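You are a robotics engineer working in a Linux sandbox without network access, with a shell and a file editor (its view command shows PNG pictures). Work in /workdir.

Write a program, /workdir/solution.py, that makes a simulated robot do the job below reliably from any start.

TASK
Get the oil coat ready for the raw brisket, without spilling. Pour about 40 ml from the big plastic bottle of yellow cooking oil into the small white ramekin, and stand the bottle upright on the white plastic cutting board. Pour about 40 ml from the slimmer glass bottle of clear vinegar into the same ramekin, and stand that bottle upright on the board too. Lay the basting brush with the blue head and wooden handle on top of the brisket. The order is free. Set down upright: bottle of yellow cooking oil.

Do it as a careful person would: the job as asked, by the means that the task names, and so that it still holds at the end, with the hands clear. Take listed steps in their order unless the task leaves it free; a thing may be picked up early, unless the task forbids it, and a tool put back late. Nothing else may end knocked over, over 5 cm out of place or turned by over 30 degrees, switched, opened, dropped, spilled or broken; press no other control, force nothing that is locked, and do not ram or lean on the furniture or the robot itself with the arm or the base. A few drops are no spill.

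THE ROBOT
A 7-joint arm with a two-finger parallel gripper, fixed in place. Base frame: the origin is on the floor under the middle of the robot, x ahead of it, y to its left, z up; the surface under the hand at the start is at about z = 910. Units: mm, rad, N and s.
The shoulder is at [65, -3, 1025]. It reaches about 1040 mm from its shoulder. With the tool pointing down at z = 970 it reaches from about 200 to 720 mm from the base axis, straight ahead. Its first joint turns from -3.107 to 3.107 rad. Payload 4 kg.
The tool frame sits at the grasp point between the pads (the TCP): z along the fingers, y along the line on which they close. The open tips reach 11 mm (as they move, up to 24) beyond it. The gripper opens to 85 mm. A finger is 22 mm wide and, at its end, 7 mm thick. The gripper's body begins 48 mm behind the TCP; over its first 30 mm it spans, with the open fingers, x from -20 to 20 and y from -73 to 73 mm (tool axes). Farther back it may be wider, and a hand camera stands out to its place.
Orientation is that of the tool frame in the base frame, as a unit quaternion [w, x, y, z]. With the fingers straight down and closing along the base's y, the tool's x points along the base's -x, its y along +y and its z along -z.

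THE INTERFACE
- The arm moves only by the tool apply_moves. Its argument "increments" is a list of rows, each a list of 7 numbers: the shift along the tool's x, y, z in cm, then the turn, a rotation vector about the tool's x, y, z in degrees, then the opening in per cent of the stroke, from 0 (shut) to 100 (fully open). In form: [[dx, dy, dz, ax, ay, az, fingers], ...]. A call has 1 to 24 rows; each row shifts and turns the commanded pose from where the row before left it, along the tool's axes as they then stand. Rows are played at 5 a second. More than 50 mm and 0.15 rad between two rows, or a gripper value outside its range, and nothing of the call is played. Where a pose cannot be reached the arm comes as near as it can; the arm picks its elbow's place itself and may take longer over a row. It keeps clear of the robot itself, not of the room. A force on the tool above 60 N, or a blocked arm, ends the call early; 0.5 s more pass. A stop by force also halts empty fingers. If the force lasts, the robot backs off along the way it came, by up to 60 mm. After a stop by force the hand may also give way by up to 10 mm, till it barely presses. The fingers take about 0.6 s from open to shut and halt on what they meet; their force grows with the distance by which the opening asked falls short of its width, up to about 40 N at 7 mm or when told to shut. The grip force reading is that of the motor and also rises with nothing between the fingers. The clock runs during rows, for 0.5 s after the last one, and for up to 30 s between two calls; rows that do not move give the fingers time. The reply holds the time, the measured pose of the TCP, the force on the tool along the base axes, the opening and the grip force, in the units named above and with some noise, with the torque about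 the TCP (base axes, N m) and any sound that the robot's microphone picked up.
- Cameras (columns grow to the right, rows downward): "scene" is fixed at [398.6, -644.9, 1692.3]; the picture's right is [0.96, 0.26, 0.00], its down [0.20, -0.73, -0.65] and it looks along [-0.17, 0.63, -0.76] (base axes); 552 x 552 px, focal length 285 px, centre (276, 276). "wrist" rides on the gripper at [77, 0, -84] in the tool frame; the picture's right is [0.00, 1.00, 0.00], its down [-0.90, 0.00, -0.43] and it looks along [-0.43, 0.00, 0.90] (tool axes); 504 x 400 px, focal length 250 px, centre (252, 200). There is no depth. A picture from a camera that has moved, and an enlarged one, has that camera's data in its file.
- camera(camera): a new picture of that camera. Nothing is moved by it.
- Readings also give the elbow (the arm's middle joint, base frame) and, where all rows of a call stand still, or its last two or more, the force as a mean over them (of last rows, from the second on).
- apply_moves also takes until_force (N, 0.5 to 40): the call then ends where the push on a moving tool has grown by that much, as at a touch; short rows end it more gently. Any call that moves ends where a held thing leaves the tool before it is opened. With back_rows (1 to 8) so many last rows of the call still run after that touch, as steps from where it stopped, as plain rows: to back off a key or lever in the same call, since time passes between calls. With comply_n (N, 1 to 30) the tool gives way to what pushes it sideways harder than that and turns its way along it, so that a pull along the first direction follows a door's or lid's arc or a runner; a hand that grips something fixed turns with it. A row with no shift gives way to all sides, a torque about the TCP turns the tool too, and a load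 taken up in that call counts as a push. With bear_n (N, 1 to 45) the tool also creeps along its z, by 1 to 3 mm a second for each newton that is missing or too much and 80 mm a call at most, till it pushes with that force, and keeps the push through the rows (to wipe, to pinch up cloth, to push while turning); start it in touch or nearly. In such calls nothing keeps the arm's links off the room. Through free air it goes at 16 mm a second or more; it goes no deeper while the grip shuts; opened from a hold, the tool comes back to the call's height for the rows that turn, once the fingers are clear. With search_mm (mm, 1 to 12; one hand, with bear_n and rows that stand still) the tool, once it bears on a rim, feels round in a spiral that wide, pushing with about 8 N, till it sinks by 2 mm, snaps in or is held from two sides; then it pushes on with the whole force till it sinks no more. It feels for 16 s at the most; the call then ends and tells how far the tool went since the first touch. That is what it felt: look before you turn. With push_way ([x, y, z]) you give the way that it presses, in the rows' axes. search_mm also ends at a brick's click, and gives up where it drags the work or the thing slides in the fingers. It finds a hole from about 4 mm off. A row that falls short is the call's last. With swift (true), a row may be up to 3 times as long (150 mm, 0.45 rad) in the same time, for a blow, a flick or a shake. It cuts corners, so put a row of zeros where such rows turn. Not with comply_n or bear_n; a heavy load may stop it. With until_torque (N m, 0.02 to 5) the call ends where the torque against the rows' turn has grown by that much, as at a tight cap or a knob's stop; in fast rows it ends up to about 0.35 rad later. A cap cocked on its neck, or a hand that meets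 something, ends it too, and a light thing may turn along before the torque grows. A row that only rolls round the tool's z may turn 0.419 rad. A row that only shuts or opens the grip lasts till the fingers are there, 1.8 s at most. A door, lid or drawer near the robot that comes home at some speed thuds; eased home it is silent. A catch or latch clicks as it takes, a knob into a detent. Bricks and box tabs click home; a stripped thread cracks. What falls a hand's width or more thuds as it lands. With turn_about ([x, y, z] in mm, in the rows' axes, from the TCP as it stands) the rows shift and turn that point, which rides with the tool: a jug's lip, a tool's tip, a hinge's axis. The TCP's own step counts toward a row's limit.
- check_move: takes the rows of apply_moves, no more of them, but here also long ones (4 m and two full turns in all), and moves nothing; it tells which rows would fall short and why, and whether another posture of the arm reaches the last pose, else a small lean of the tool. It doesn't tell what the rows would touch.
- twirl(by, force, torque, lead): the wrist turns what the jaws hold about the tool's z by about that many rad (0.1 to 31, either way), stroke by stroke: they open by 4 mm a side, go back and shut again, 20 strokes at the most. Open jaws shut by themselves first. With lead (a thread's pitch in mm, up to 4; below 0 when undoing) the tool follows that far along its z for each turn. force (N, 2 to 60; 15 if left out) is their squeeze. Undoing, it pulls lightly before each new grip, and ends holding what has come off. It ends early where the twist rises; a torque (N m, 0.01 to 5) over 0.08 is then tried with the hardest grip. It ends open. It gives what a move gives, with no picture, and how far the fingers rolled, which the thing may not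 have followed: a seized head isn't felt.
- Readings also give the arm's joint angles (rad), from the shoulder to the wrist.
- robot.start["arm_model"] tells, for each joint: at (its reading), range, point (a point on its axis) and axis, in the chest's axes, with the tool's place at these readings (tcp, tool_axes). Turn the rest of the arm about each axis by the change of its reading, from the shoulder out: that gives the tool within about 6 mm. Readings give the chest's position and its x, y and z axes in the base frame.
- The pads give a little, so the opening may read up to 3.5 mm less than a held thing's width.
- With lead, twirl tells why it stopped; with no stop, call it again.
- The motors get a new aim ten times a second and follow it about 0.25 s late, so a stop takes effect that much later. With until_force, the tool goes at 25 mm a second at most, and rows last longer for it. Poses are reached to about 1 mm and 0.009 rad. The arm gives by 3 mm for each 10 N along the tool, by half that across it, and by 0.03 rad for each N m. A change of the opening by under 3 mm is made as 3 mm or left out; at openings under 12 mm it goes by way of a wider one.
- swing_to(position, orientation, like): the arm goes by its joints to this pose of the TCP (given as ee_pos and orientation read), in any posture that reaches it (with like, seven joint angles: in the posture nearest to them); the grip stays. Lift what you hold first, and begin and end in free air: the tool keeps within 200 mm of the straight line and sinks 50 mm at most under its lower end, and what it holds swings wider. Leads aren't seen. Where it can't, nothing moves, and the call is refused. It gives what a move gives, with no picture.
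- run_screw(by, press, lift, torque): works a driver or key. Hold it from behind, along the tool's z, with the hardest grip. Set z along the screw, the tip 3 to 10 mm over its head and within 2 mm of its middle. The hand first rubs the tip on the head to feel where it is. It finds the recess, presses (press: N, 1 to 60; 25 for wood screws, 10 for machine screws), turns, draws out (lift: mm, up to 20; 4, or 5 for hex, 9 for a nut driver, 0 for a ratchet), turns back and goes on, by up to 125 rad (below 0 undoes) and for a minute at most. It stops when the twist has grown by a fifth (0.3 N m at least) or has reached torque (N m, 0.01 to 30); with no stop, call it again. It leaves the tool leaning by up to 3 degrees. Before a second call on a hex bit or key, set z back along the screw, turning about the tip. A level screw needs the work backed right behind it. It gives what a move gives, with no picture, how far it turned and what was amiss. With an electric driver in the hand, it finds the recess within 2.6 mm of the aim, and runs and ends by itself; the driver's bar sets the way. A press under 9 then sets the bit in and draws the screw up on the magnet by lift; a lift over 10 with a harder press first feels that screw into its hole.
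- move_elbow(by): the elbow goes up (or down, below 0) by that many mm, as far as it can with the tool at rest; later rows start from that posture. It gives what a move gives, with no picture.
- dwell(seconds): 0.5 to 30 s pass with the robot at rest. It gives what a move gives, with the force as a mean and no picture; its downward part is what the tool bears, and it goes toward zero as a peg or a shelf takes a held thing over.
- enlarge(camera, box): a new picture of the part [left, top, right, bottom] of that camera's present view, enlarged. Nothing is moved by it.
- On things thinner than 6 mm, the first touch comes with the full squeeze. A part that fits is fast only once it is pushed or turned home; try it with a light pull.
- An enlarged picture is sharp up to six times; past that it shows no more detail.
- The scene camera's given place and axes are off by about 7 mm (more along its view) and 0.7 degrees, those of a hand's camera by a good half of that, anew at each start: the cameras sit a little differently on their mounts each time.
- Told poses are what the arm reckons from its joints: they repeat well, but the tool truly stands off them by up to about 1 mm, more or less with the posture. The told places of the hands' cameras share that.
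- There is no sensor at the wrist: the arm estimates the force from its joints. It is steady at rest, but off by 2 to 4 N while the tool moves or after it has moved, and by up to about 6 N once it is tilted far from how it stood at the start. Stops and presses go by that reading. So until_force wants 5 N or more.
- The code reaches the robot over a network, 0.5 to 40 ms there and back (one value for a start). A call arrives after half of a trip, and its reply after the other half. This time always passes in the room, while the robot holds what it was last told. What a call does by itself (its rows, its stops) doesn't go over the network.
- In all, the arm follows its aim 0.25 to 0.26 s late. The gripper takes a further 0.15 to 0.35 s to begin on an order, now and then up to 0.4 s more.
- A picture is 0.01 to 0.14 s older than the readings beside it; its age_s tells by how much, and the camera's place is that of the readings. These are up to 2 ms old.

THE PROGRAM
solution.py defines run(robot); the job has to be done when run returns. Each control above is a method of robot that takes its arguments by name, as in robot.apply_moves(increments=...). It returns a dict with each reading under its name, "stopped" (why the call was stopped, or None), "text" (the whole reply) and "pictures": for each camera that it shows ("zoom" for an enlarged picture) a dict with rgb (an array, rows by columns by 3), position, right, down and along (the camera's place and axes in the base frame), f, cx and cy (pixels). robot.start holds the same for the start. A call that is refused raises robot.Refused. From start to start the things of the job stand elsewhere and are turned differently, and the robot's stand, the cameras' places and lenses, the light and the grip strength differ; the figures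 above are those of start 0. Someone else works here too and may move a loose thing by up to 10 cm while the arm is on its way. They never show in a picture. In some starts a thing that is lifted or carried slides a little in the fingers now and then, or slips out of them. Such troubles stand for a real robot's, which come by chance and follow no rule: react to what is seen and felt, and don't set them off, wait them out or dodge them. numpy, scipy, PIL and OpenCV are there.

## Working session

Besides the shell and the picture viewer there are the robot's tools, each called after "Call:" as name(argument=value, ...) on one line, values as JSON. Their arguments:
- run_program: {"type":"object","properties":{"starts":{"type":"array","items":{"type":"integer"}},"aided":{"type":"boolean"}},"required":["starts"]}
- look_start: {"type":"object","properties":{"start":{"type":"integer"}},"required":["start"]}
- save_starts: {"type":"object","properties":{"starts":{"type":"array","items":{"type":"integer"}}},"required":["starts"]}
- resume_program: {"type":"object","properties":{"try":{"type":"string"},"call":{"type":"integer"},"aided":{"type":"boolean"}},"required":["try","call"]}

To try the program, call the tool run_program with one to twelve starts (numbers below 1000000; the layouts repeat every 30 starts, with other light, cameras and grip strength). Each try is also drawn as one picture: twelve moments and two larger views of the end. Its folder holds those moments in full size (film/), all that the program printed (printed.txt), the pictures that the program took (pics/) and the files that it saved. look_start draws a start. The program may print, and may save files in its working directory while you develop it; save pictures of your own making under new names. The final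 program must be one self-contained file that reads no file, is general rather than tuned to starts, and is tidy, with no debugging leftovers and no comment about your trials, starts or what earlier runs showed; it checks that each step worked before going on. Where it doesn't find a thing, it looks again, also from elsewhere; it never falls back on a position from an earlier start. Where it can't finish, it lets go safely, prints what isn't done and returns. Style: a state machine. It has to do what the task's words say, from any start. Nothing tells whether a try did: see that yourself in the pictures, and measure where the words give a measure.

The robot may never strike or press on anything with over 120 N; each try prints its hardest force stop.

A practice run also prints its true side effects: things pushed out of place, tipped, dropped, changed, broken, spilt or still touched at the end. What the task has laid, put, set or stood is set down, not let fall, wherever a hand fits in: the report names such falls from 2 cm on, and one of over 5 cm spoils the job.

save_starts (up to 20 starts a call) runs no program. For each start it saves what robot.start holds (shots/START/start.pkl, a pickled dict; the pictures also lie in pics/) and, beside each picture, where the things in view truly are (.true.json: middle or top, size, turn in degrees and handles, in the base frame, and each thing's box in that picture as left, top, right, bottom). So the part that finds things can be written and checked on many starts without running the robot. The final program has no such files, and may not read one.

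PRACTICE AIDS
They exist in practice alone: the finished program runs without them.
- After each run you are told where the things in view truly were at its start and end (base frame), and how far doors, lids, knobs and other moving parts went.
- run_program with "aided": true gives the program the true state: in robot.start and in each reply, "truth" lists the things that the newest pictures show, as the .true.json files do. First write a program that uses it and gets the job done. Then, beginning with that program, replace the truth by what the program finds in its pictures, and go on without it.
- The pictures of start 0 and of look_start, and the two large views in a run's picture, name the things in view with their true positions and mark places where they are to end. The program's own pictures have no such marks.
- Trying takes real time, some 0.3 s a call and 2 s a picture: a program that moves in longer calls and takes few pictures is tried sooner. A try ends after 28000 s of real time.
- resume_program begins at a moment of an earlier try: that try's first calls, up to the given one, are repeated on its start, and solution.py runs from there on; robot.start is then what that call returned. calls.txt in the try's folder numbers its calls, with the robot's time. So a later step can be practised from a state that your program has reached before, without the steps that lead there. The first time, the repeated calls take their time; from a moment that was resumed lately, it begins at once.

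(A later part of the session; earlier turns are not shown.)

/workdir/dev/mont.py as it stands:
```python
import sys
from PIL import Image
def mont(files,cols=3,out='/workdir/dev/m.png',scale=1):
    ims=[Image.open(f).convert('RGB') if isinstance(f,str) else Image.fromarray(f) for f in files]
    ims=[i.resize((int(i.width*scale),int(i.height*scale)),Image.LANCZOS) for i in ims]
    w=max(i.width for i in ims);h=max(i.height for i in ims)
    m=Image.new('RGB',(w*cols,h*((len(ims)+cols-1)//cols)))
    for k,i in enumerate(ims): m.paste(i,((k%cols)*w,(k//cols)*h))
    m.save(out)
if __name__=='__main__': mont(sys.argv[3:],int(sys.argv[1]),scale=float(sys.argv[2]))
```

Call:
run_program(starts=[3,18,25,9], aided=true)

```text
start 3: the program crashed; ended at 20 s after 9 calls; force stops 0; side effects: vinegar is still touched; picture: runs/013_start3/film.png
truly, at the start (base frame, mm): bottle of cooking oil middle [576.0, 161.0, 1053.0], turned 60.0 degrees; rub bowl middle [461.0, 22.0, 933.0], turned 118.0 degrees; meat board top [500.0, 490.0, 921.0], turned 90.0 degrees; bottle of vinegar middle [490.0, 263.0, 1026.0], turned 90.0 degrees; basting brush middle [650.0, 300.0, 916.0], turned 90.0 degrees; raw beef brisket middle [635.0, -221.0, 932.0]; plastic board middle [500.0, 490.0, 915.0], turned 90.0 degrees
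truly, at the end (base frame, mm): bottle of cooking oil middle [576.0, 161.0, 1053.0], turned 60.0 degrees; rub bowl middle [461.0, 22.0, 933.0], turned 118.0 degrees; meat board top [500.0, 490.0, 921.0], turned 90.0 degrees; bottle of vinegar middle [491.0, 262.0, 1027.0], turned 96.0 degrees; basting brush middle [650.0, 300.0, 916.0], turned 90.0 degrees; raw beef brisket middle [635.0, -221.0, 932.0]; plastic board middle [500.0, 490.0, 915.0], turned 90.0 degrees; green oil cap middle [567.0, 32.0, 916.0], turned 90.0 degrees; used paper towel middle [711.0, 63.0, 923.0], its own corners [[666.0, 149.0, 911.0], [654.0, 71.0, 938.0], [764.0, 61.0, 936.0], [781.0, 102.0, 910.0]], 61% lying open; salt dial middle [649.0, -42.0, 1066.0], turned to 0.0 degrees (shut -90.0, open 120.0); salt canister middle [650.0, -40.0, 989.0], turned 90.0 degrees; tongs middle [842.0, 396.0, 925.0], turned 172.0 degrees; roll of paper towels middle [892.0, 120.0, 1069.0], turned 90.0 degrees; paper towel on the roll middle [891.0, 92.0, 1066.0], its own corners [[967.0, 129.0, 930.0], [987.0, 108.0, 1200.0], [843.0, 148.0, 1201.0], [843.0, 148.0, 930.0]], 5% lying open; paper towel on the roll middle [911.0, 133.0, 1067.0], its own corners [[844.0, 149.0, 930.0], [843.0, 148.0, 1201.0], [902.0, 65.0, 1204.0], [897.0, 64.0, 933.0]], 3% lying open; wooden towel holder middle [892.0, 120.0, 1089.0], turned 115.0 degrees
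truly, parts that move: dial turns from 0 (shut) to 355 (open) degrees: 0 at the start, 0 to 0 on the way, 0 at the end; kitchen scale tare button slides from 0 (shut) to 2 (open) mm: -0 at the start, -0 to -0 on the way, -0 at the end; head of the pepper mill turns from 0 (shut) to 3600 (open) degrees: -0 at the start, -0 to -0 on the way, -0 at the end; salt dial turns from -90 (shut) to 120 (open) degrees: 0 at the start, 0 to 0 on the way, 0 at the end
swing 10.1 [0.0, 0.0, 0.01, 0.0, 0.01, 0.01, -0.01]
swing 14.7 [0.0, -0.0, 0.0, 0.01, 0.0, 0.01, -0.0]
standoff 14.7 in tool [-34.    0.9  95.2] tilt 0 gap 85.3 F [-0.1  0.2 -4. ] dq [0.0, -0.0, 0.0, 0.01, 0.0, 0.01, -0.0] err [0.  0.3 0. ]
at 17.0 in tool [-34.1   0.    0.3] tilt 0 gap 85.3 F [-0.8  0.2 -5.7] dq [0.04, -0.0, 0.06, 0.0, -0.02, 0.04, 0.01] err [-0.2  0.2  0.1]
shut 19.1 in tool [-33.4  -0.9   0.9] tilt 0 gap 61.5 F [-1.2 -0.  -5.5] dq [0.04, -0.0, 0.06, 0.01, -0.02, 0.04, 0.0] err [-0.3 -0.2  0.4]
Traceback (most recent call last):
  File "solution.py", line 532, in run
    tr('standoff',b); arm.glide(ap,step=15); tr('at',b); arm.fingers(0); tr('shut',b); arm.shift([0,0,30],10); tr('lift',b)
                                                                                       ~~~~~~~~~^^^^^^^^^^^^^
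  File "solution.py", line 475, in shift
    return self.play([(tcp + np.asarray(by) * (i + 1) / count, axes) for i in range(count)], **options)
           ~~~~~~~~~^^^^^^^^^^^^^^^^^^^^^^^^^^^^^^^^^^^^^^^^^^^^^^^^^^^^^^^^^^^^^^^^^^^^^^^^^^^^^^^^^^^
  File "solution.py", line 447, in play
    self.check(reply["stopped"], touch_wanted="until_force" in options)
    ~~~~~~~~~~^^^^^^^^^^^^^^^^^^^^^^^^^^^^^^^^^^^^^^^^^^^^^^^^^^^^^^^^^
  File "solution.py", line 455, in check
    raise Lost("the held thing left the fingers")
<run_path>.Lost: the held thing left the fingers

start 18: the program ran to its end; ended at 78 s after 90 calls; force stops 0; side effects: vinegar tipped; vinegar is still touched; picture: runs/013_start18/film.png
truly, at the start (base frame, mm): bottle of cooking oil middle [526.0, 211.0, 1053.0], turned 60.0 degrees; rub bowl middle [440.0, 55.0, 933.0], turned -1.0 degrees; meat board top [450.0, 540.0, 921.0], turned 90.0 degrees; bottle of vinegar middle [440.0, 313.0, 1026.0], turned 90.0 degrees; basting brush middle [600.0, 350.0, 916.0], turned 90.0 degrees; raw beef brisket middle [585.0, -171.0, 932.0]; salt dial middle [599.0, 9.0, 1066.0], turned to 0.0 degrees (shut -90.0, open 120.0); salt canister middle [600.0, 10.0, 989.0], turned 90.0 degrees; grey baking sheet middle [567.0, -178.0, 919.0], turned 89.0 degrees; green oil cap middle [517.0, 82.0, 916.0], turned 90.0 degrees
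truly, at the end (base frame, mm): bottle of cooking oil middle [526.0, 211.0, 1053.0], turned 60.0 degrees; rub bowl middle [440.0, 55.0, 933.0], turned -1.0 degrees; meat board top [450.0, 540.0, 921.0], turned 90.0 degrees; bottle of vinegar middle [328.0, -1.0, 1000.0], turned 103.0 degrees; basting brush middle [600.0, 350.0, 916.0], turned 90.0 degrees; raw beef brisket middle [585.0, -171.0, 932.0]; green oil cap middle [517.0, 82.0, 916.0], turned 90.0 degrees; salt canister middle [600.0, 10.0, 989.0], turned 90.0 degrees; salt dial middle [599.0, 9.0, 1066.0], turned to 0.0 degrees (shut -90.0, open 120.0); grey baking sheet middle [567.0, -178.0, 919.0], turned 89.0 degrees; used paper towel middle [661.0, 114.0, 923.0], its own corners [[616.0, 200.0, 911.0], [604.0, 121.0, 938.0], [714.0, 112.0, 936.0], [731.0, 152.0, 910.0]], 61% lying open; utensil drawer middle [592.0, -10.0, 758.0], slid to 0.0 (shut 0.0, open 385.0)
truly, parts that move: salt dial turns from -90 (shut) to 120 (open) degrees: 0 at the start, 0 to 0 on the way, 0 at the end; kitchen scale tare button slides from 0 (shut) to 2 (open) mm: -0 at the start, -0 to -0 on the way, -0 at the end; corner drawer slides from 0 (shut) to 425 (open) mm: 0 at the start, 0 to 0 on the way, 0 at the end; utensil drawer slides from 0 (shut) to 385 (open) mm: 0 at the start, 0 to 0 on the way, 0 at the end
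swing 13.5 [0.01, 0.0, 0.01, 0.0, -0.0, 0.01, -0.0]
swing 15.6 [-0.0, 0.0, -0.0, -0.0, 0.0, -0.0, 0.0]
standoff 15.6 in tool [-9.1 -0.2 95.3] tilt 0 gap 85.1 F [-2.   2.  -2.2] dq [-0.0, 0.0, -0.0, -0.0, 0.0, -0.0, 0.0] err [-0.3  0.1  0.1]
at 18.0 in tool [-8.8  0.2  0. ] tilt 0 gap 85.1 F [-4.1  1.1 -2.4] dq [0.07, 0.0, 0.12, -0.0, -0.04, 0.07, 0.02] err [ 0.1  0.2 -0.2]
shut 20.1 in tool [-8.9 -0.   0.2] tilt 0 gap 65.1 F [-4.2  1.  -2.5] dq [0.07, 0.0, 0.12, 0.0, -0.04, 0.07, 0.02] err [-0.2  0.1 -0.1]
lift 21.5 in tool [-8.7  0.5  0.4] tilt 0 gap 65.1 F [ -2.5   0.5 -11.7] dq [0.08, 0.0, 0.12, -0.0, -0.04, 0.07, 0.02] err [-0.1  0.6 -0.3]
-1.0471975511965976 -1 0.0
ready 26.5 in tool [-8.5 -0.2  0.6] tilt 52 gap 65.1 F [-1.5  2.2 -9. ] dq [0.01, -0.0, 0.02, -0.0, 0.0, 0.01, 0.01] err [ 0.4 -0.3  0.5]
dry 28.1 in tool [-8.9 -0.3  0.5] tilt 66 gap 65.1 F [-1.2  1.6 -7.9] dq [-0.02, -0.0, -0.02, 0.0, 0.01, -0.01, -0.01] err [-0.1 -0.2  0. ]
67.5 31.3 -8.11 -8.13
69.0 34.3 -8.46 -8.46
70.5 37.3 -9.0 -9.0
72.0 40.3 -8.61 -8.61
73.5 43.3 -8.64 -8.67
75.0 46.5 -8.63 -8.63
76.5 49.6 -8.74 -8.75
78.0 52.8 -8.87 -8.87
79.5 55.9 -9.26 -9.24
81.0 59.0 -8.91 -8.88
82.5 62.1 -8.75 -8.74
84.0 65.2 -8.29 -8.17
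rest 66.9 -8.09
rest 68.5 -8.02
rest 70.1 -7.98
rest 71.8 -7.95
rest 73.4 -7.91
end 77.5 in tool [-8.5 -0.   0.5] tilt 76 gap 65.1 F [-1.7  2.2 -9.3] dq [-0.02, 0.0, -0.03, 0.0, 0.01, -0.01, -0.01] err [ 0.3 -0.2 -0.1]

start 25: the program ran to its end; ended at 43 s after 22 calls; force stops 0; side effects: oil tipped; oil is still touched; picture: runs/013_start25/film.png
truly, at the start (base frame, mm): bottle of cooking oil middle [576.0, 261.0, 1053.0], turned 60.0 degrees; rub bowl middle [459.0, 97.0, 933.0], turned 178.0 degrees; meat board top [500.0, 590.0, 921.0], turned 90.0 degrees; bottle of vinegar middle [447.0, 329.0, 1026.0], turned 85.0 degrees; basting brush middle [650.0, 400.0, 916.0], turned 90.0 degrees; raw beef brisket middle [635.0, -121.0, 932.0]; salt dial middle [649.0, 58.0, 1066.0], turned to 0.0 degrees (shut -90.0, open 120.0); green oil cap middle [567.0, 132.0, 916.0], turned 90.0 degrees; salt canister middle [650.0, 60.0, 989.0], turned 90.0 degrees
truly, at the end (base frame, mm): bottle of cooking oil middle [299.0, 143.0, 1005.0], turned 48.0 degrees; rub bowl middle [459.0, 97.0, 933.0], turned 178.0 degrees; meat board top [500.0, 590.0, 921.0], turned 90.0 degrees; bottle of vinegar middle [447.0, 329.0, 1026.0], turned 85.0 degrees; basting brush middle [650.0, 400.0, 916.0], turned 90.0 degrees; raw beef brisket middle [635.0, -121.0, 932.0]; green oil cap middle [567.0, 132.0, 916.0], turned 90.0 degrees; salt dial middle [649.0, 58.0, 1066.0], turned to 0.0 degrees (shut -90.0, open 120.0); salt canister middle [650.0, 60.0, 989.0], turned 90.0 degrees; used paper towel middle [711.0, 163.0, 923.0], its own corners [[666.0, 249.0, 911.0], [654.0, 171.0, 938.0], [764.0, 161.0, 936.0], [781.0, 202.0, 910.0]],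 61% lying open; grey baking sheet middle [617.0, -128.0, 919.0], turned 89.0 degrees; utensil drawer middle [642.0, 40.0, 758.0], slid to 0.0 (shut 0.0, open 385.0)
truly, parts that move: salt dial turns from -90 (shut) to 120 (open) degrees: 0 at the start, 0 to 0 on the way, 0 at the end; utensil drawer slides from 0 (shut) to 385 (open) mm: 0 at the start, 0 to 0 on the way, 0 at the end
swing 10.9 [-0.02, 0.0, -0.02, -0.0, -0.0, 0.01, 0.01]
swing 13.4 [-0.03, -0.0, -0.03, 0.0, 0.0, 0.02, -0.0]
standoff 13.4 in tool [-104.    -0.3   95.5] tilt 0 gap 85.2 F [ 3.6 -6.9 -1.5] dq [-0.03, -0.0, -0.03, 0.0, 0.0, 0.02, -0.0] err [-0.4 -0.2  0.2]
at 16.0 in tool [-87.7   0.1  -0.4] tilt 0 gap 85.2 F [ 2.9 -6.4  2.2] dq [-0.09, 0.01, -0.12, -0.0, 0.02, 0.05, 0.02] err [ 0.1  0.4 -0.3]
shut 18.0 in tool [-87.8  -0.2  -0.1] tilt 0 gap 73.2 F [ 3.4 -7.2  1.9] dq [-0.09, 0.01, -0.12, -0.0, 0.02, 0.05, 0.02] err [ 0.2  0.  -0.2]
lift 19.4 in tool [-88.2   0.6   0.2] tilt 0 gap 73.2 F [ 2.4 -8.2 -6.6] dq [-0.1, 0.01, -0.13, -0.01, 0.02, 0.05, 0.01] err [0.4 0.1 0.2]
1.2217304763960306 1 24.0
ready 25.1 in tool [-92.8  10.6   2.1] tilt 56 gap 70.4 F [ 3.3 -7.2 -3. ] dq [0.09, -0.0, 0.11, 0.0, -0.0, -0.03, 0.01] err [ 0.4  0.1 -0.4]
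dry 27.9 in tool [-105.5   28.3   20.6] tilt 58 gap 58.4 F [ 3.8 -6.2 -4.5] dq [0.12, -0.0, 0.15, 0.0, -0.0, -0.05, 0.01] err [0.5 0.3 0.2]
p30 29.6 in tool [-105.8   26.9   24.9] tilt 61 gap 57.2 F [ 3.1 -3.5 -4.4] dq [0.13, -0.01, 0.16, 0.0, -0.01, -0.03, 0.01] err [ 0.1 -0.2  0.5]
5s 35.2 in tool [-106.    26.8   25.1] tilt 61 gap 57.2 F [ 2.7 -3.6 -4.8] dq [0.13, -0.0, 0.16, 0.0, -0.01, -0.03, 0.01] err [ 0.2 -0.5  0.5]
p45 37.0 in tool [-106.2   26.1   30.7] tilt 60 gap 56.4 F [ 3.1 -3.1 -2.6] dq [0.09, -0.0, 0.09, 0.0, -0.0, -0.01, 0.01] err [ 0.5 -0.1  1. ]
5s 42.5 in tool [-105.3   25.8   31.1] tilt 59 gap 56.4 F [ 3.7 -3.4 -3.5] dq [0.09, -0.0, 0.09, -0.0, -0.0, -0.01, 0.01] err [ 0.6 -0.4  0.8]

start 9: the program ran to its end; ended at 96 s after 125 calls; force stops 0; side effects: vinegar tipped; vinegar is still touched; picture: runs/013_start9/film.png
truly, at the start (base frame, mm): bottle of cooking oil middle [517.0, 217.0, 1053.0], turned -1.0 degrees; rub bowl middle [430.0, 42.0, 933.0], turned 5.0 degrees; meat board top [450.0, 540.0, 921.0], turned 90.0 degrees; bottle of vinegar middle [402.0, 270.0, 1026.0], turned -179.0 degrees; basting brush middle [600.0, 350.0, 916.0], turned 90.0 degrees; raw beef brisket middle [585.0, -171.0, 932.0]; plastic board middle [450.0, 540.0, 915.0], turned 90.0 degrees
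truly, at the end (base frame, mm): bottle of cooking oil middle [517.0, 217.0, 1053.0], turned -1.0 degrees; rub bowl middle [430.0, 42.0, 933.0], turned 5.0 degrees; meat board top [450.0, 540.0, 921.0], turned 90.0 degrees; bottle of vinegar middle [346.0, -54.0, 999.0], turned 167.0 degrees; basting brush middle [600.0, 350.0, 916.0], turned 90.0 degrees; raw beef brisket middle [585.0, -171.0, 932.0]; green oil cap middle [517.0, 82.0, 916.0], turned 90.0 degrees; salt canister middle [600.0, 10.0, 989.0], turned 90.0 degrees; salt dial middle [599.0, 9.0, 1066.0], turned to 0.0 degrees (shut -90.0, open 120.0); grey baking sheet middle [567.0, -178.0, 919.0], turned 89.0 degrees; used paper towel middle [661.0, 114.0, 923.0], its own corners [[616.0, 200.0, 911.0], [604.0, 121.0, 938.0], [714.0, 112.0, 936.0], [731.0, 152.0, 910.0]], 61% lying open; pepper lid middle [798.0, -33.0, 1039.0], turned 55.0 degrees; jar of black pepper middle [798.0, -33.0, 977.0], turned 55.0 degrees
truly, parts that move: head of the pepper mill turns from 0 (shut) to 3600 (open) degrees: -0 at the start, -0 to -0 on the way, -0 at the end; dial turns from 0 (shut) to 355 (open) degrees: 0 at the start, 0 to 0 on the way, 0 at the end; salt dial turns from -90 (shut) to 120 (open) degrees: 0 at the start, 0 to 0 on the way, 0 at the end
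swing 5.3 [0.01, 0.0, 0.03, -0.0, -0.01, 0.01, 0.01]
swing 16.4 [0.01, -0.0, 0.02, -0.0, -0.0, 0.01, 0.0]
standoff 16.4 in tool [-85.2   0.   95. ] tilt 0 gap 85.3 F [0.6 0.8 3.7] dq [0.01, -0.0, 0.02, -0.0, -0.0, 0.01, 0.0] err [0.1 0.  0.2]
at 18.8 in tool [-84.7   0.3   0.5] tilt 0 gap 85.3 F [-2.1  0.3  3.2] dq [0.08, 0.0, 0.12, 0.0, -0.03, 0.06, 0.02] err [-0.3  0.4 -0.3]
shut 20.7 in tool [-83.8   0.1   0.3] tilt 0 gap 27.5 F [-2.2  0.1  3.4] dq [0.08, 0.0, 0.12, 0.0, -0.03, 0.06, 0.02] err [-0.3  0.  -0.2]
lift 22.1 in tool [-86.1  -0.8   0.3] tilt 0 gap 26.4 F [ 0.5  1.5 -5.1] dq [0.08, -0.0, 0.12, 0.0, -0.02, 0.06, 0.02] err [0.3 0.4 0.1]
-0.8726646259971648 -1 24.0
ready 26.6 in tool [-85.1  -2.6  22.6] tilt 46 gap 25.5 F [-0.6  0.7 -3.5] dq [0.07, -0.01, 0.08, 0.01, 0.0, 0.03, -0.01] err [ 0.1 -0.6 -0.6]
dry 28.1 in tool [-84.3  -2.   22.5] tilt 61 gap 25.5 F [-0.5  0.9 -1.9] dq [0.05, -0.0, 0.07, 0.0, -0.0, 0.02, 0.01] err [-0.4  0.2 -0.8]
67.5 31.1 -2.91 -2.92
69.0 34.0 -2.19 -2.14
70.5 37.0 -2.68 -2.66
72.0 39.9 -1.6 -1.61
73.5 42.9 -2.27 -2.27
75.0 45.8 -3.95 -4.0
76.5 48.8 -4.54 -4.54
78.0 51.8 -1.61 -1.63
79.5 54.8 -4.16 -4.15
81.0 57.8 -3.56 -3.56
82.5 60.8 -3.24 -3.24
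84.0 63.8 -3.31 -3.38
85.5 66.7 -5.84 -5.84
87.0 69.7 -6.15 -6.16
88.5 72.7 -4.87 -4.87
90.0 75.7 -4.2 -4.15
91.5 78.7 -5.02 -5.03
93.0 81.7 -5.24 -5.23
94.5 84.7 -4.32 -4.24
rest 86.2 -4.18
rest 87.8 -4.14
rest 89.3 -4.1
rest 90.8 -4.1
rest 92.4 -4.09
end 96.3 in tool [-85.3 -11.4  25.2] tilt 75 gap 28.4 F [-0.2  0.9 -3.8] dq [0.05, 0.0, 0.07, 0.01, 0.0, 0.03, 0.01] err [ 0.5  0.5 -0.1]
```

```bash
cd /workdir; for r in 003_start0 004_start0 005_start27 006_start0 007_start0; do echo == $r; head -c 2500 runs/$r/printed.txt; done; ls runs/013_start18/pics | grep png | tr '\n' ' '; python3 dev/mont.py 4 0.9 $(ls runs/013_start18/pics/*.png | tail -17 | head -16)
```

```text
== 003_start0
['stopped', 'text', 't', 'ee_pos', 'orientation', 'force', 'torque', 'finger_gap', 'gripper_force', 'joint angles', 'elbow', 'chest position', 'chest axes', 'truth', 'pictures', 'arm_model'] ['Refused', 'start']
t: 1.3
ee_pos: [245.6, 285.1, 1278.4]
orientation: [0.002, 0.0, 1.0, 0.004]
force: [-1.0, 0.1, -1.1]
torque: [0.01, 0.02, 0.12]
finger_gap: 85.2
gripper_force: 0.1
joint angles: [0.979, 0.143, -0.014, 0.942, 0.002, 2.049, 2.15]
elbow: [97.8, 46.9, 1440.9]
out of reach, approached as far as the arm can: row 3 (row 3: joint 6 at its end (1 is at the shoulder); short by 31.0 mm and 0.0 rad)
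joints allow a turn about the tool's z of: [5.236, -0.873]
chest position: [0.0, -0.1, 1024.7]
chest axes: [[1.0, 0.0, 0.0], [0.0, 1.0, 0.0], [0.0, 0.0, 1.0]] ['stopped', 'text', 't', 'ee_pos', 'orientation', 'force', 'torque', 'finger_gap', 'gripper_force', 'joint angles', 'elbow', 'out of reach, approached as far as the arm can', "joints allow a turn about the tool's z of", 'chest position', 'chest axes', 'truth', 'pictures'] [] (array([ -0.5,   0.5, -63.4]), array([ 0.34, -0.23, -0.  ])) 2.0278656482696533
(array([  65.9, -100.6,  -65.3]), array([ 0.57, -0.57, -0.  ]))
(array([  66.5, -100.3,  -65.8]), array([ 0.73, -0.35,  0.09])) [1.134, 0.208, -0.009, 0.869, 0.003, 2.053, 1.391]
{'stopped': None, 'text': 'every row is in reach', 'every row is in reach': '', 'truth': [{'name': 'bottle of cooking oil', 'centre': [455.0, 155.0, 1053.0], 'size': [95.0, 95.0, 286.0], 'yaw': -104.0, 'tilt': 0, 'foot_top_z': [910.0, 1196.0]}, {'name': 'rub bowl', 'centre': [366.0, 14.0, 933.0], 'size': [90.0, 88.0, 46.0], 'yaw': 98.0, 'tilt': 0, 'foot_top_z': [910.0, 956.0]}, {'name': 'meat board', 'top': [400.0, 490.0, 921.0], 'size': [350.0, 234.0], 'yaw': 90.0}, {'name': 'bottle of vinegar', 'centre': [390.0, 263.0, 1026.0], 'size': [66.0, 66.0, 233.0], 'yaw': 90.0, 'tilt': 0, 'foot_top_z': [910.0, 1143.0]}, {'name': 'basting brush', 'centre': [550.0, 300.0, 916.0], 'size': [206.0, 36.0, 11.0], 'yaw': 90.0, 'tilt': 0, 'foot_top_z': [910.0, 921.0], 'handles': [[550.0, 261.0, 915.0]]}, {'name': 'raw beef brisket', 'centre': [535.0, -221.0, 932.0], 'corners': [[360.0, -199.0, 931.0], [663.0, -341.0, 943.0], [653.0, -140.0, 933.0], [361.0, -160.0, 928.0]], 'top_z': 955.0}, {'name': 'plastic board', 'centre': [400.0, 490.0, 915.0], 'size': [380.0, 260.0, 11.0], 'yaw': 90.0, 'tilt': 0, 'foot_top_z':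 [910.0, 921.0]}], 'pictures': {}}
t: 7.5
ee_pos: [169.6, 379.9, 1130.5]
orientation: [0== 004_start0
(array([-0. ,  0. , -0.1]), array([ 0.05, -0.07, -0.09])) [2.676, 1.136, 2.154, 2.272, -0.192, 0.721, 2.382] [-275.7, 186.1, 1197.0] []
(array([-15.4,  39.1,  -0. ]), array([  0.16,   0.1 , -14.02])) [2.676, 1.134, 2.155, 2.272, -0.192, 0.723, 2.382] [-276.0, 186.1, 1198.1] ['out of reach, approached as far as the arm can']
(array([-0.3,  0.3, -0.6]), array([-0.01, -0.06,  0.01])) [2.578, 1.215, 2.002, 2.005, -0.267, 0.932, 2.265] [-266.9, 224.1, 1166.0] []
== 005_start27
None
it found no way there; nothing moved
[ 1.1092713   0.20721833 -0.49223599  2.2670372   1.14109668  1.46666058
  0.63643907]
(array([ 0.2, -0.2, -0. ]), array([ 0.2 ,  0.27, -0.11])) [1.11, 0.202, -0.487, 2.265, 1.14, 1.461, 0.642] [102.2, 70.0, 1438.0] []
[ 1.39988143  0.39809159 -0.16792542  1.89713064  0.95696937  1.65180364
  0.69262245]
(array([-0.2,  0.1, -0. ]), array([ 0.06, -0.23,  0.06])) [1.382, 0.4, -0.194, 1.899, 0.963, 1.66, 0.681] [95.9, 159.0, 1413.0] []
== 006_start0
[-1.13  0.9  -0.54  2.02 -0.94  1.38  2.68]
swing 8.8 [-0.2 -0.8  0. ] [ 0.    0.   -0.12] F [1.0, -1.3, 0.5] T [0.05, -0.08, 0.12] gap 85.2 0.1  []
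down 9.9 [ 0.2  0.2 -0.8] [ 0.39 -0.11  0.04] F [3.0, -1.9, 0.7] T [-0.15, -0.15, 0.4] gap 85.2 0.0  []
[([455.0, 155.0, 1053.0], -104.0, 0)]
70 10.9 [ 0.   0.  -0.4] [-0.    0.    0.11] F [2.3, -2.5, 1.3] T [-0.04, -0.08, 0.32] gap 85.2 0.0  []
[([455.0, 155.0, 1053.0], -104.0, 0)]
50 12.4 [-0.1  0.2 -0.1] [-0.    0.    0.11] F [2.7, -2.0, -0.3] T [0.16, -0.13, 0.37] gap 85.2 0.0  []
[([455.0, 155.0, 1053.0], -104.0, 0)]
40 13.4 [-0.2  0.1 -0.1] [ 0.    0.   -0.02] F [2.9, -1.0, 0.5] T [0.04, -0.1, 0.43] gap 85.2 0.1  []
[([455.0, 155.0, 1053.0], -104.0, 0)]
30 14.6 [-0.4 -0.2  0.2] [ 0.    0.   -0.02] F [3.0, -3.3, 0.3] T [0.22, 0.08, 0.54] gap 85.2 0.0  []
[([455.0, 155.0, 1053.0], -104.0, 0)]
20 15.5 [ 0.  -0.2  0.1] [ 0.    0.   -0.02] F [2.3, -2.0, 0.2] T [0.13, -0.11, 0.25] gap 85.2 0.5  []
[([456.0, 160.0, 1053.0], -105.0, 0)]
10 16.7 [ 0.1 -0.3 -0.3] [ 0.05 -0.06 -0.07] F [3.9, -2.0, 0.8] T [0.1, -0.23, 0.43] gap 85.7 1.3  []
[([459.0, 169.0, 1053.0], -105.0, 0)]
shut 18.4 [-0.1 -0.7 -0.2] [ 0.15 -0.19 -0.07] F [2.79, -2.13, 0.78] T [0.09, -0.22, 0.3] gap 82.3 37.9  []
[([459.0, 170.0, 1053.0], -105.0, 0)]
dw 21.9 [-0.1 -0.7 -0.2] [ 0.15 -0.19 -0.07] F [2.17, -2.26, 0.77] T [0.08, -0.22, 0.31] gap 82.3 37.7  []
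lift 23.1 [-0.1  0.1  0.1] [ 0.    0.   -0.12] F [2.4, -0.9, -3.6] T [0.03, -0.03, 0.2] gap 82.3 37.8  []
[([459.0, 170.0, 1083.0], -105.0, 0)]
dw 26.6 [-0.1  0.1  0.1] [ 0.    0.   -0.12] F [2.4, -0.92, -3.54] T [0.02, -0.02, 0.2] gap 82.3 37.5  []
lift 27.8 [-0.3 -0.2  0.2] [ 0.    0.   -0.12] F [2.3, -1.1, -4.0] T [0.18, -0.13, 0.33] gap 82.3 37.5  []
dw 31.3 [-0.3 -0.2  0.2] [ 0.    0.   -0.12] F [2.58, -0.92, -3.83] T [0.14, -0.12, 0.36] gap 82.3 37.6  []
down 32.4 [-0.1 -0.2  0.2] [ 0.    0.   -0.12] F [2.0, -1.2, -3.6] T [-0.03, -0.1, 0.25] gap 82.3 37.6  []
dw 35.9 [-0.1 -0.2  0.2] [ 0.    0.   -0.12] F [1.85, -1.43, -2.48] T [-0.19, -0.02, 0.2] gap 82.3 38.2  []
lift 37.0 [-0.2 -0.3 -0.2] [-0.05  0.06 -0.07] F [1.8, -1.8, -3.6] T [0.05, -0.06, 0.24] gap 82.3 37.8  []
dw 40.6 [-0.2 -0.3 -0.2] [-0.05  0.06 -0.07] F [1.81, -1.73, -3.55] T [0.06, -0.07, 0.25] gap 82.3 38.2  []
[([459.0, 171.0, 1112.0], -105.0, 0)]
[-0.96, 0.757, -0.716, 2.152, -1.243, 1.203, 2.677]
== 007_start0
h 273
[-0.7  0.2  0.2  2.3 -1.3  1.8  2.5]
shut 12.9 F [2.78, -2.34, 6.1] T [0.15, -0.16, 0.52] gap 29.3 39.4  [] in tool [-133.7    0.8    0.3] -113.0 0
lift 13.9 F [1.8, -1.1, -3.8] T [0.16, -0.29, 0.02] gap 28.8 37.6  [] in tool [-134.4   -0.     1.7] -114.0 0
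30 17.4 F [1.3, -1.7, -5.0] T [0.45, -0.05, 0.04] gap 28.8 37.4  [] in tool [-134.2   -1.3    0.9] -115.0 29
60 23.9 F [2.1, -0.9, -3.9] T [0.49, 0.44, 0.37] gap 28.8 37.1  [] in tool [-134.3   -3.4    0.2] -118.0 58
70 25.1 F [2.7, -1.8, -2.3] T [0.37, 0.6, 0.33] gap 28.8 38.3  [] in tool [-134.3   -4.4   -0.2] -118.0 68
dw 35.6 F [2.62, -1.82, -3.49] T [0.51, 0.54, 0.36] gap 28.8 37.7  [] in tool [-134.    -3.4   -0.2] -119.0 68
up 39.8 F [2.2, -0.8, -3.0] T [0.07, -0.02, 0.31] gap 28.8 37.5  [] in tool [-134.8   -2.5   -0.6] -116.0 1
down 41.8 F [2.1, -1.6, 0.8] T [-0.06, -0.18, 0.39] gap 28.8 37.3  [] in tool [-134.3   -1.8   -0.9] -116.0 1
open 44.0 F [2.12, -2.01, 0.85] T [0.18, -0.11, 0.43] gap 85.2 0.0  [] in tool [-134.3   -3.8   -1.1] -116.0 0
h 266
shut 49.1 F [1.08, -2.0, 7.42] T [0.19, -0.18, 0.21] gap 34.3 38.8  [] in tool [-128.    -0.     0.3] -119.0 0
lift 50.6 F [1.6, -1.2, -3.5] T [0.09, -0.15, 0.23] gap 28.3 39.6  [] in tool [-134.1   -0.1    0.8] -120.0 0
30 54.3 F [1.8, -0.8, -1.7] T [0.14, 0.33, 0.15] gap 28.3 39.7  [] in tool [-134.6   -0.9    1.3] -120.0 29
60 56.6 F [2.0, -1.0, -3.4] T [0.43, 0.51, 0.31] gap 28.3 40.0  [] in tool [-134.1   -2.2    1. ] -120.0 59
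70 57.8 F [2.5, -2.2, -2.5] T [0.45, 0.51, 0.33] gap 28.3 40.2  [] in tool [-134.5   -2.5    1.4] -120.0 68
dw 68.3 F [2.93, -2.04, -2.07] T [0.46, 0.53, 0.37] gap 28.3 40.0  [] in tool [-134.5   -2.5    1.4] -120.0 69
up 72.6 F [2.3, -0.8, -2.2] T [0.1, -0.15, 0.27] gap 28.3 40.3  [] in tool [-133.9   -2.     1.7] -120.0 1
down 74.4 F [2.2, -1.2, 3.8] T [-0.07, -0.06, 0.38] gap 28.3 39.3  [] in tool [-134.2   -2.5    1.1] -120.0 1
open 76.8 F [2.25, -0.96, 0.52] T [0.03, 0.0, 0.3] gap 85.2 0.1  [] in tool [-135.5   -5.     2.6] -120.0 0
h 255
shut 81.7 F [2.15, -2.32, 5.8] T [0.17, -0.1, 0.22] gap 47.5 38.7  [] in tool [-115.8    0.3    1. ] -120.0 0
stopped stopped in row 2: the held thing left the tool; the commanded pose is now the measured one
lift 82.7 F [2.6, -0.4, 3.0] T [-0.05, -0.22, 0.08] gap 28.1 40.1 stopped in row 2: the held thing left the tool; the commanded pose is now the measured one [] in tool [-133.7    0.     0.4] -121.0 0
30 86.1 F [3.2, -1.9, -3.3] T [0.44, 0.22, 0.54] gap 28.3 39.6  [] in 000_scene.png 000_wrist.png 005_wrist.png 007_wrist.png 010_wrist.png 012_wrist.png 015_wrist.png 017_wrist.png 018_wrist.png 019_zoom.png 038_wrist.png 039_zoom.png 043_wrist.png 044_zoom.png 049_wrist.png 050_zoom.png 054_wrist.png 055_zoom.png 060_wrist.png 061_zoom.png 066_wrist.png 067_zoom.png 071_wrist.png 072_zoom.png 077_wrist.png 078_zoom.png 080_wrist.png 081_zoom.png 083_wrist.png 084_zoom.png 087_wrist.png 088_zoom.png 090_wrist.png 091_zoom.png 093_wrist.png 094_zoom.png 096_wrist.png 097_zoom.png 100_wrist.png 101_zoom.png 102_wrist.png 
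```

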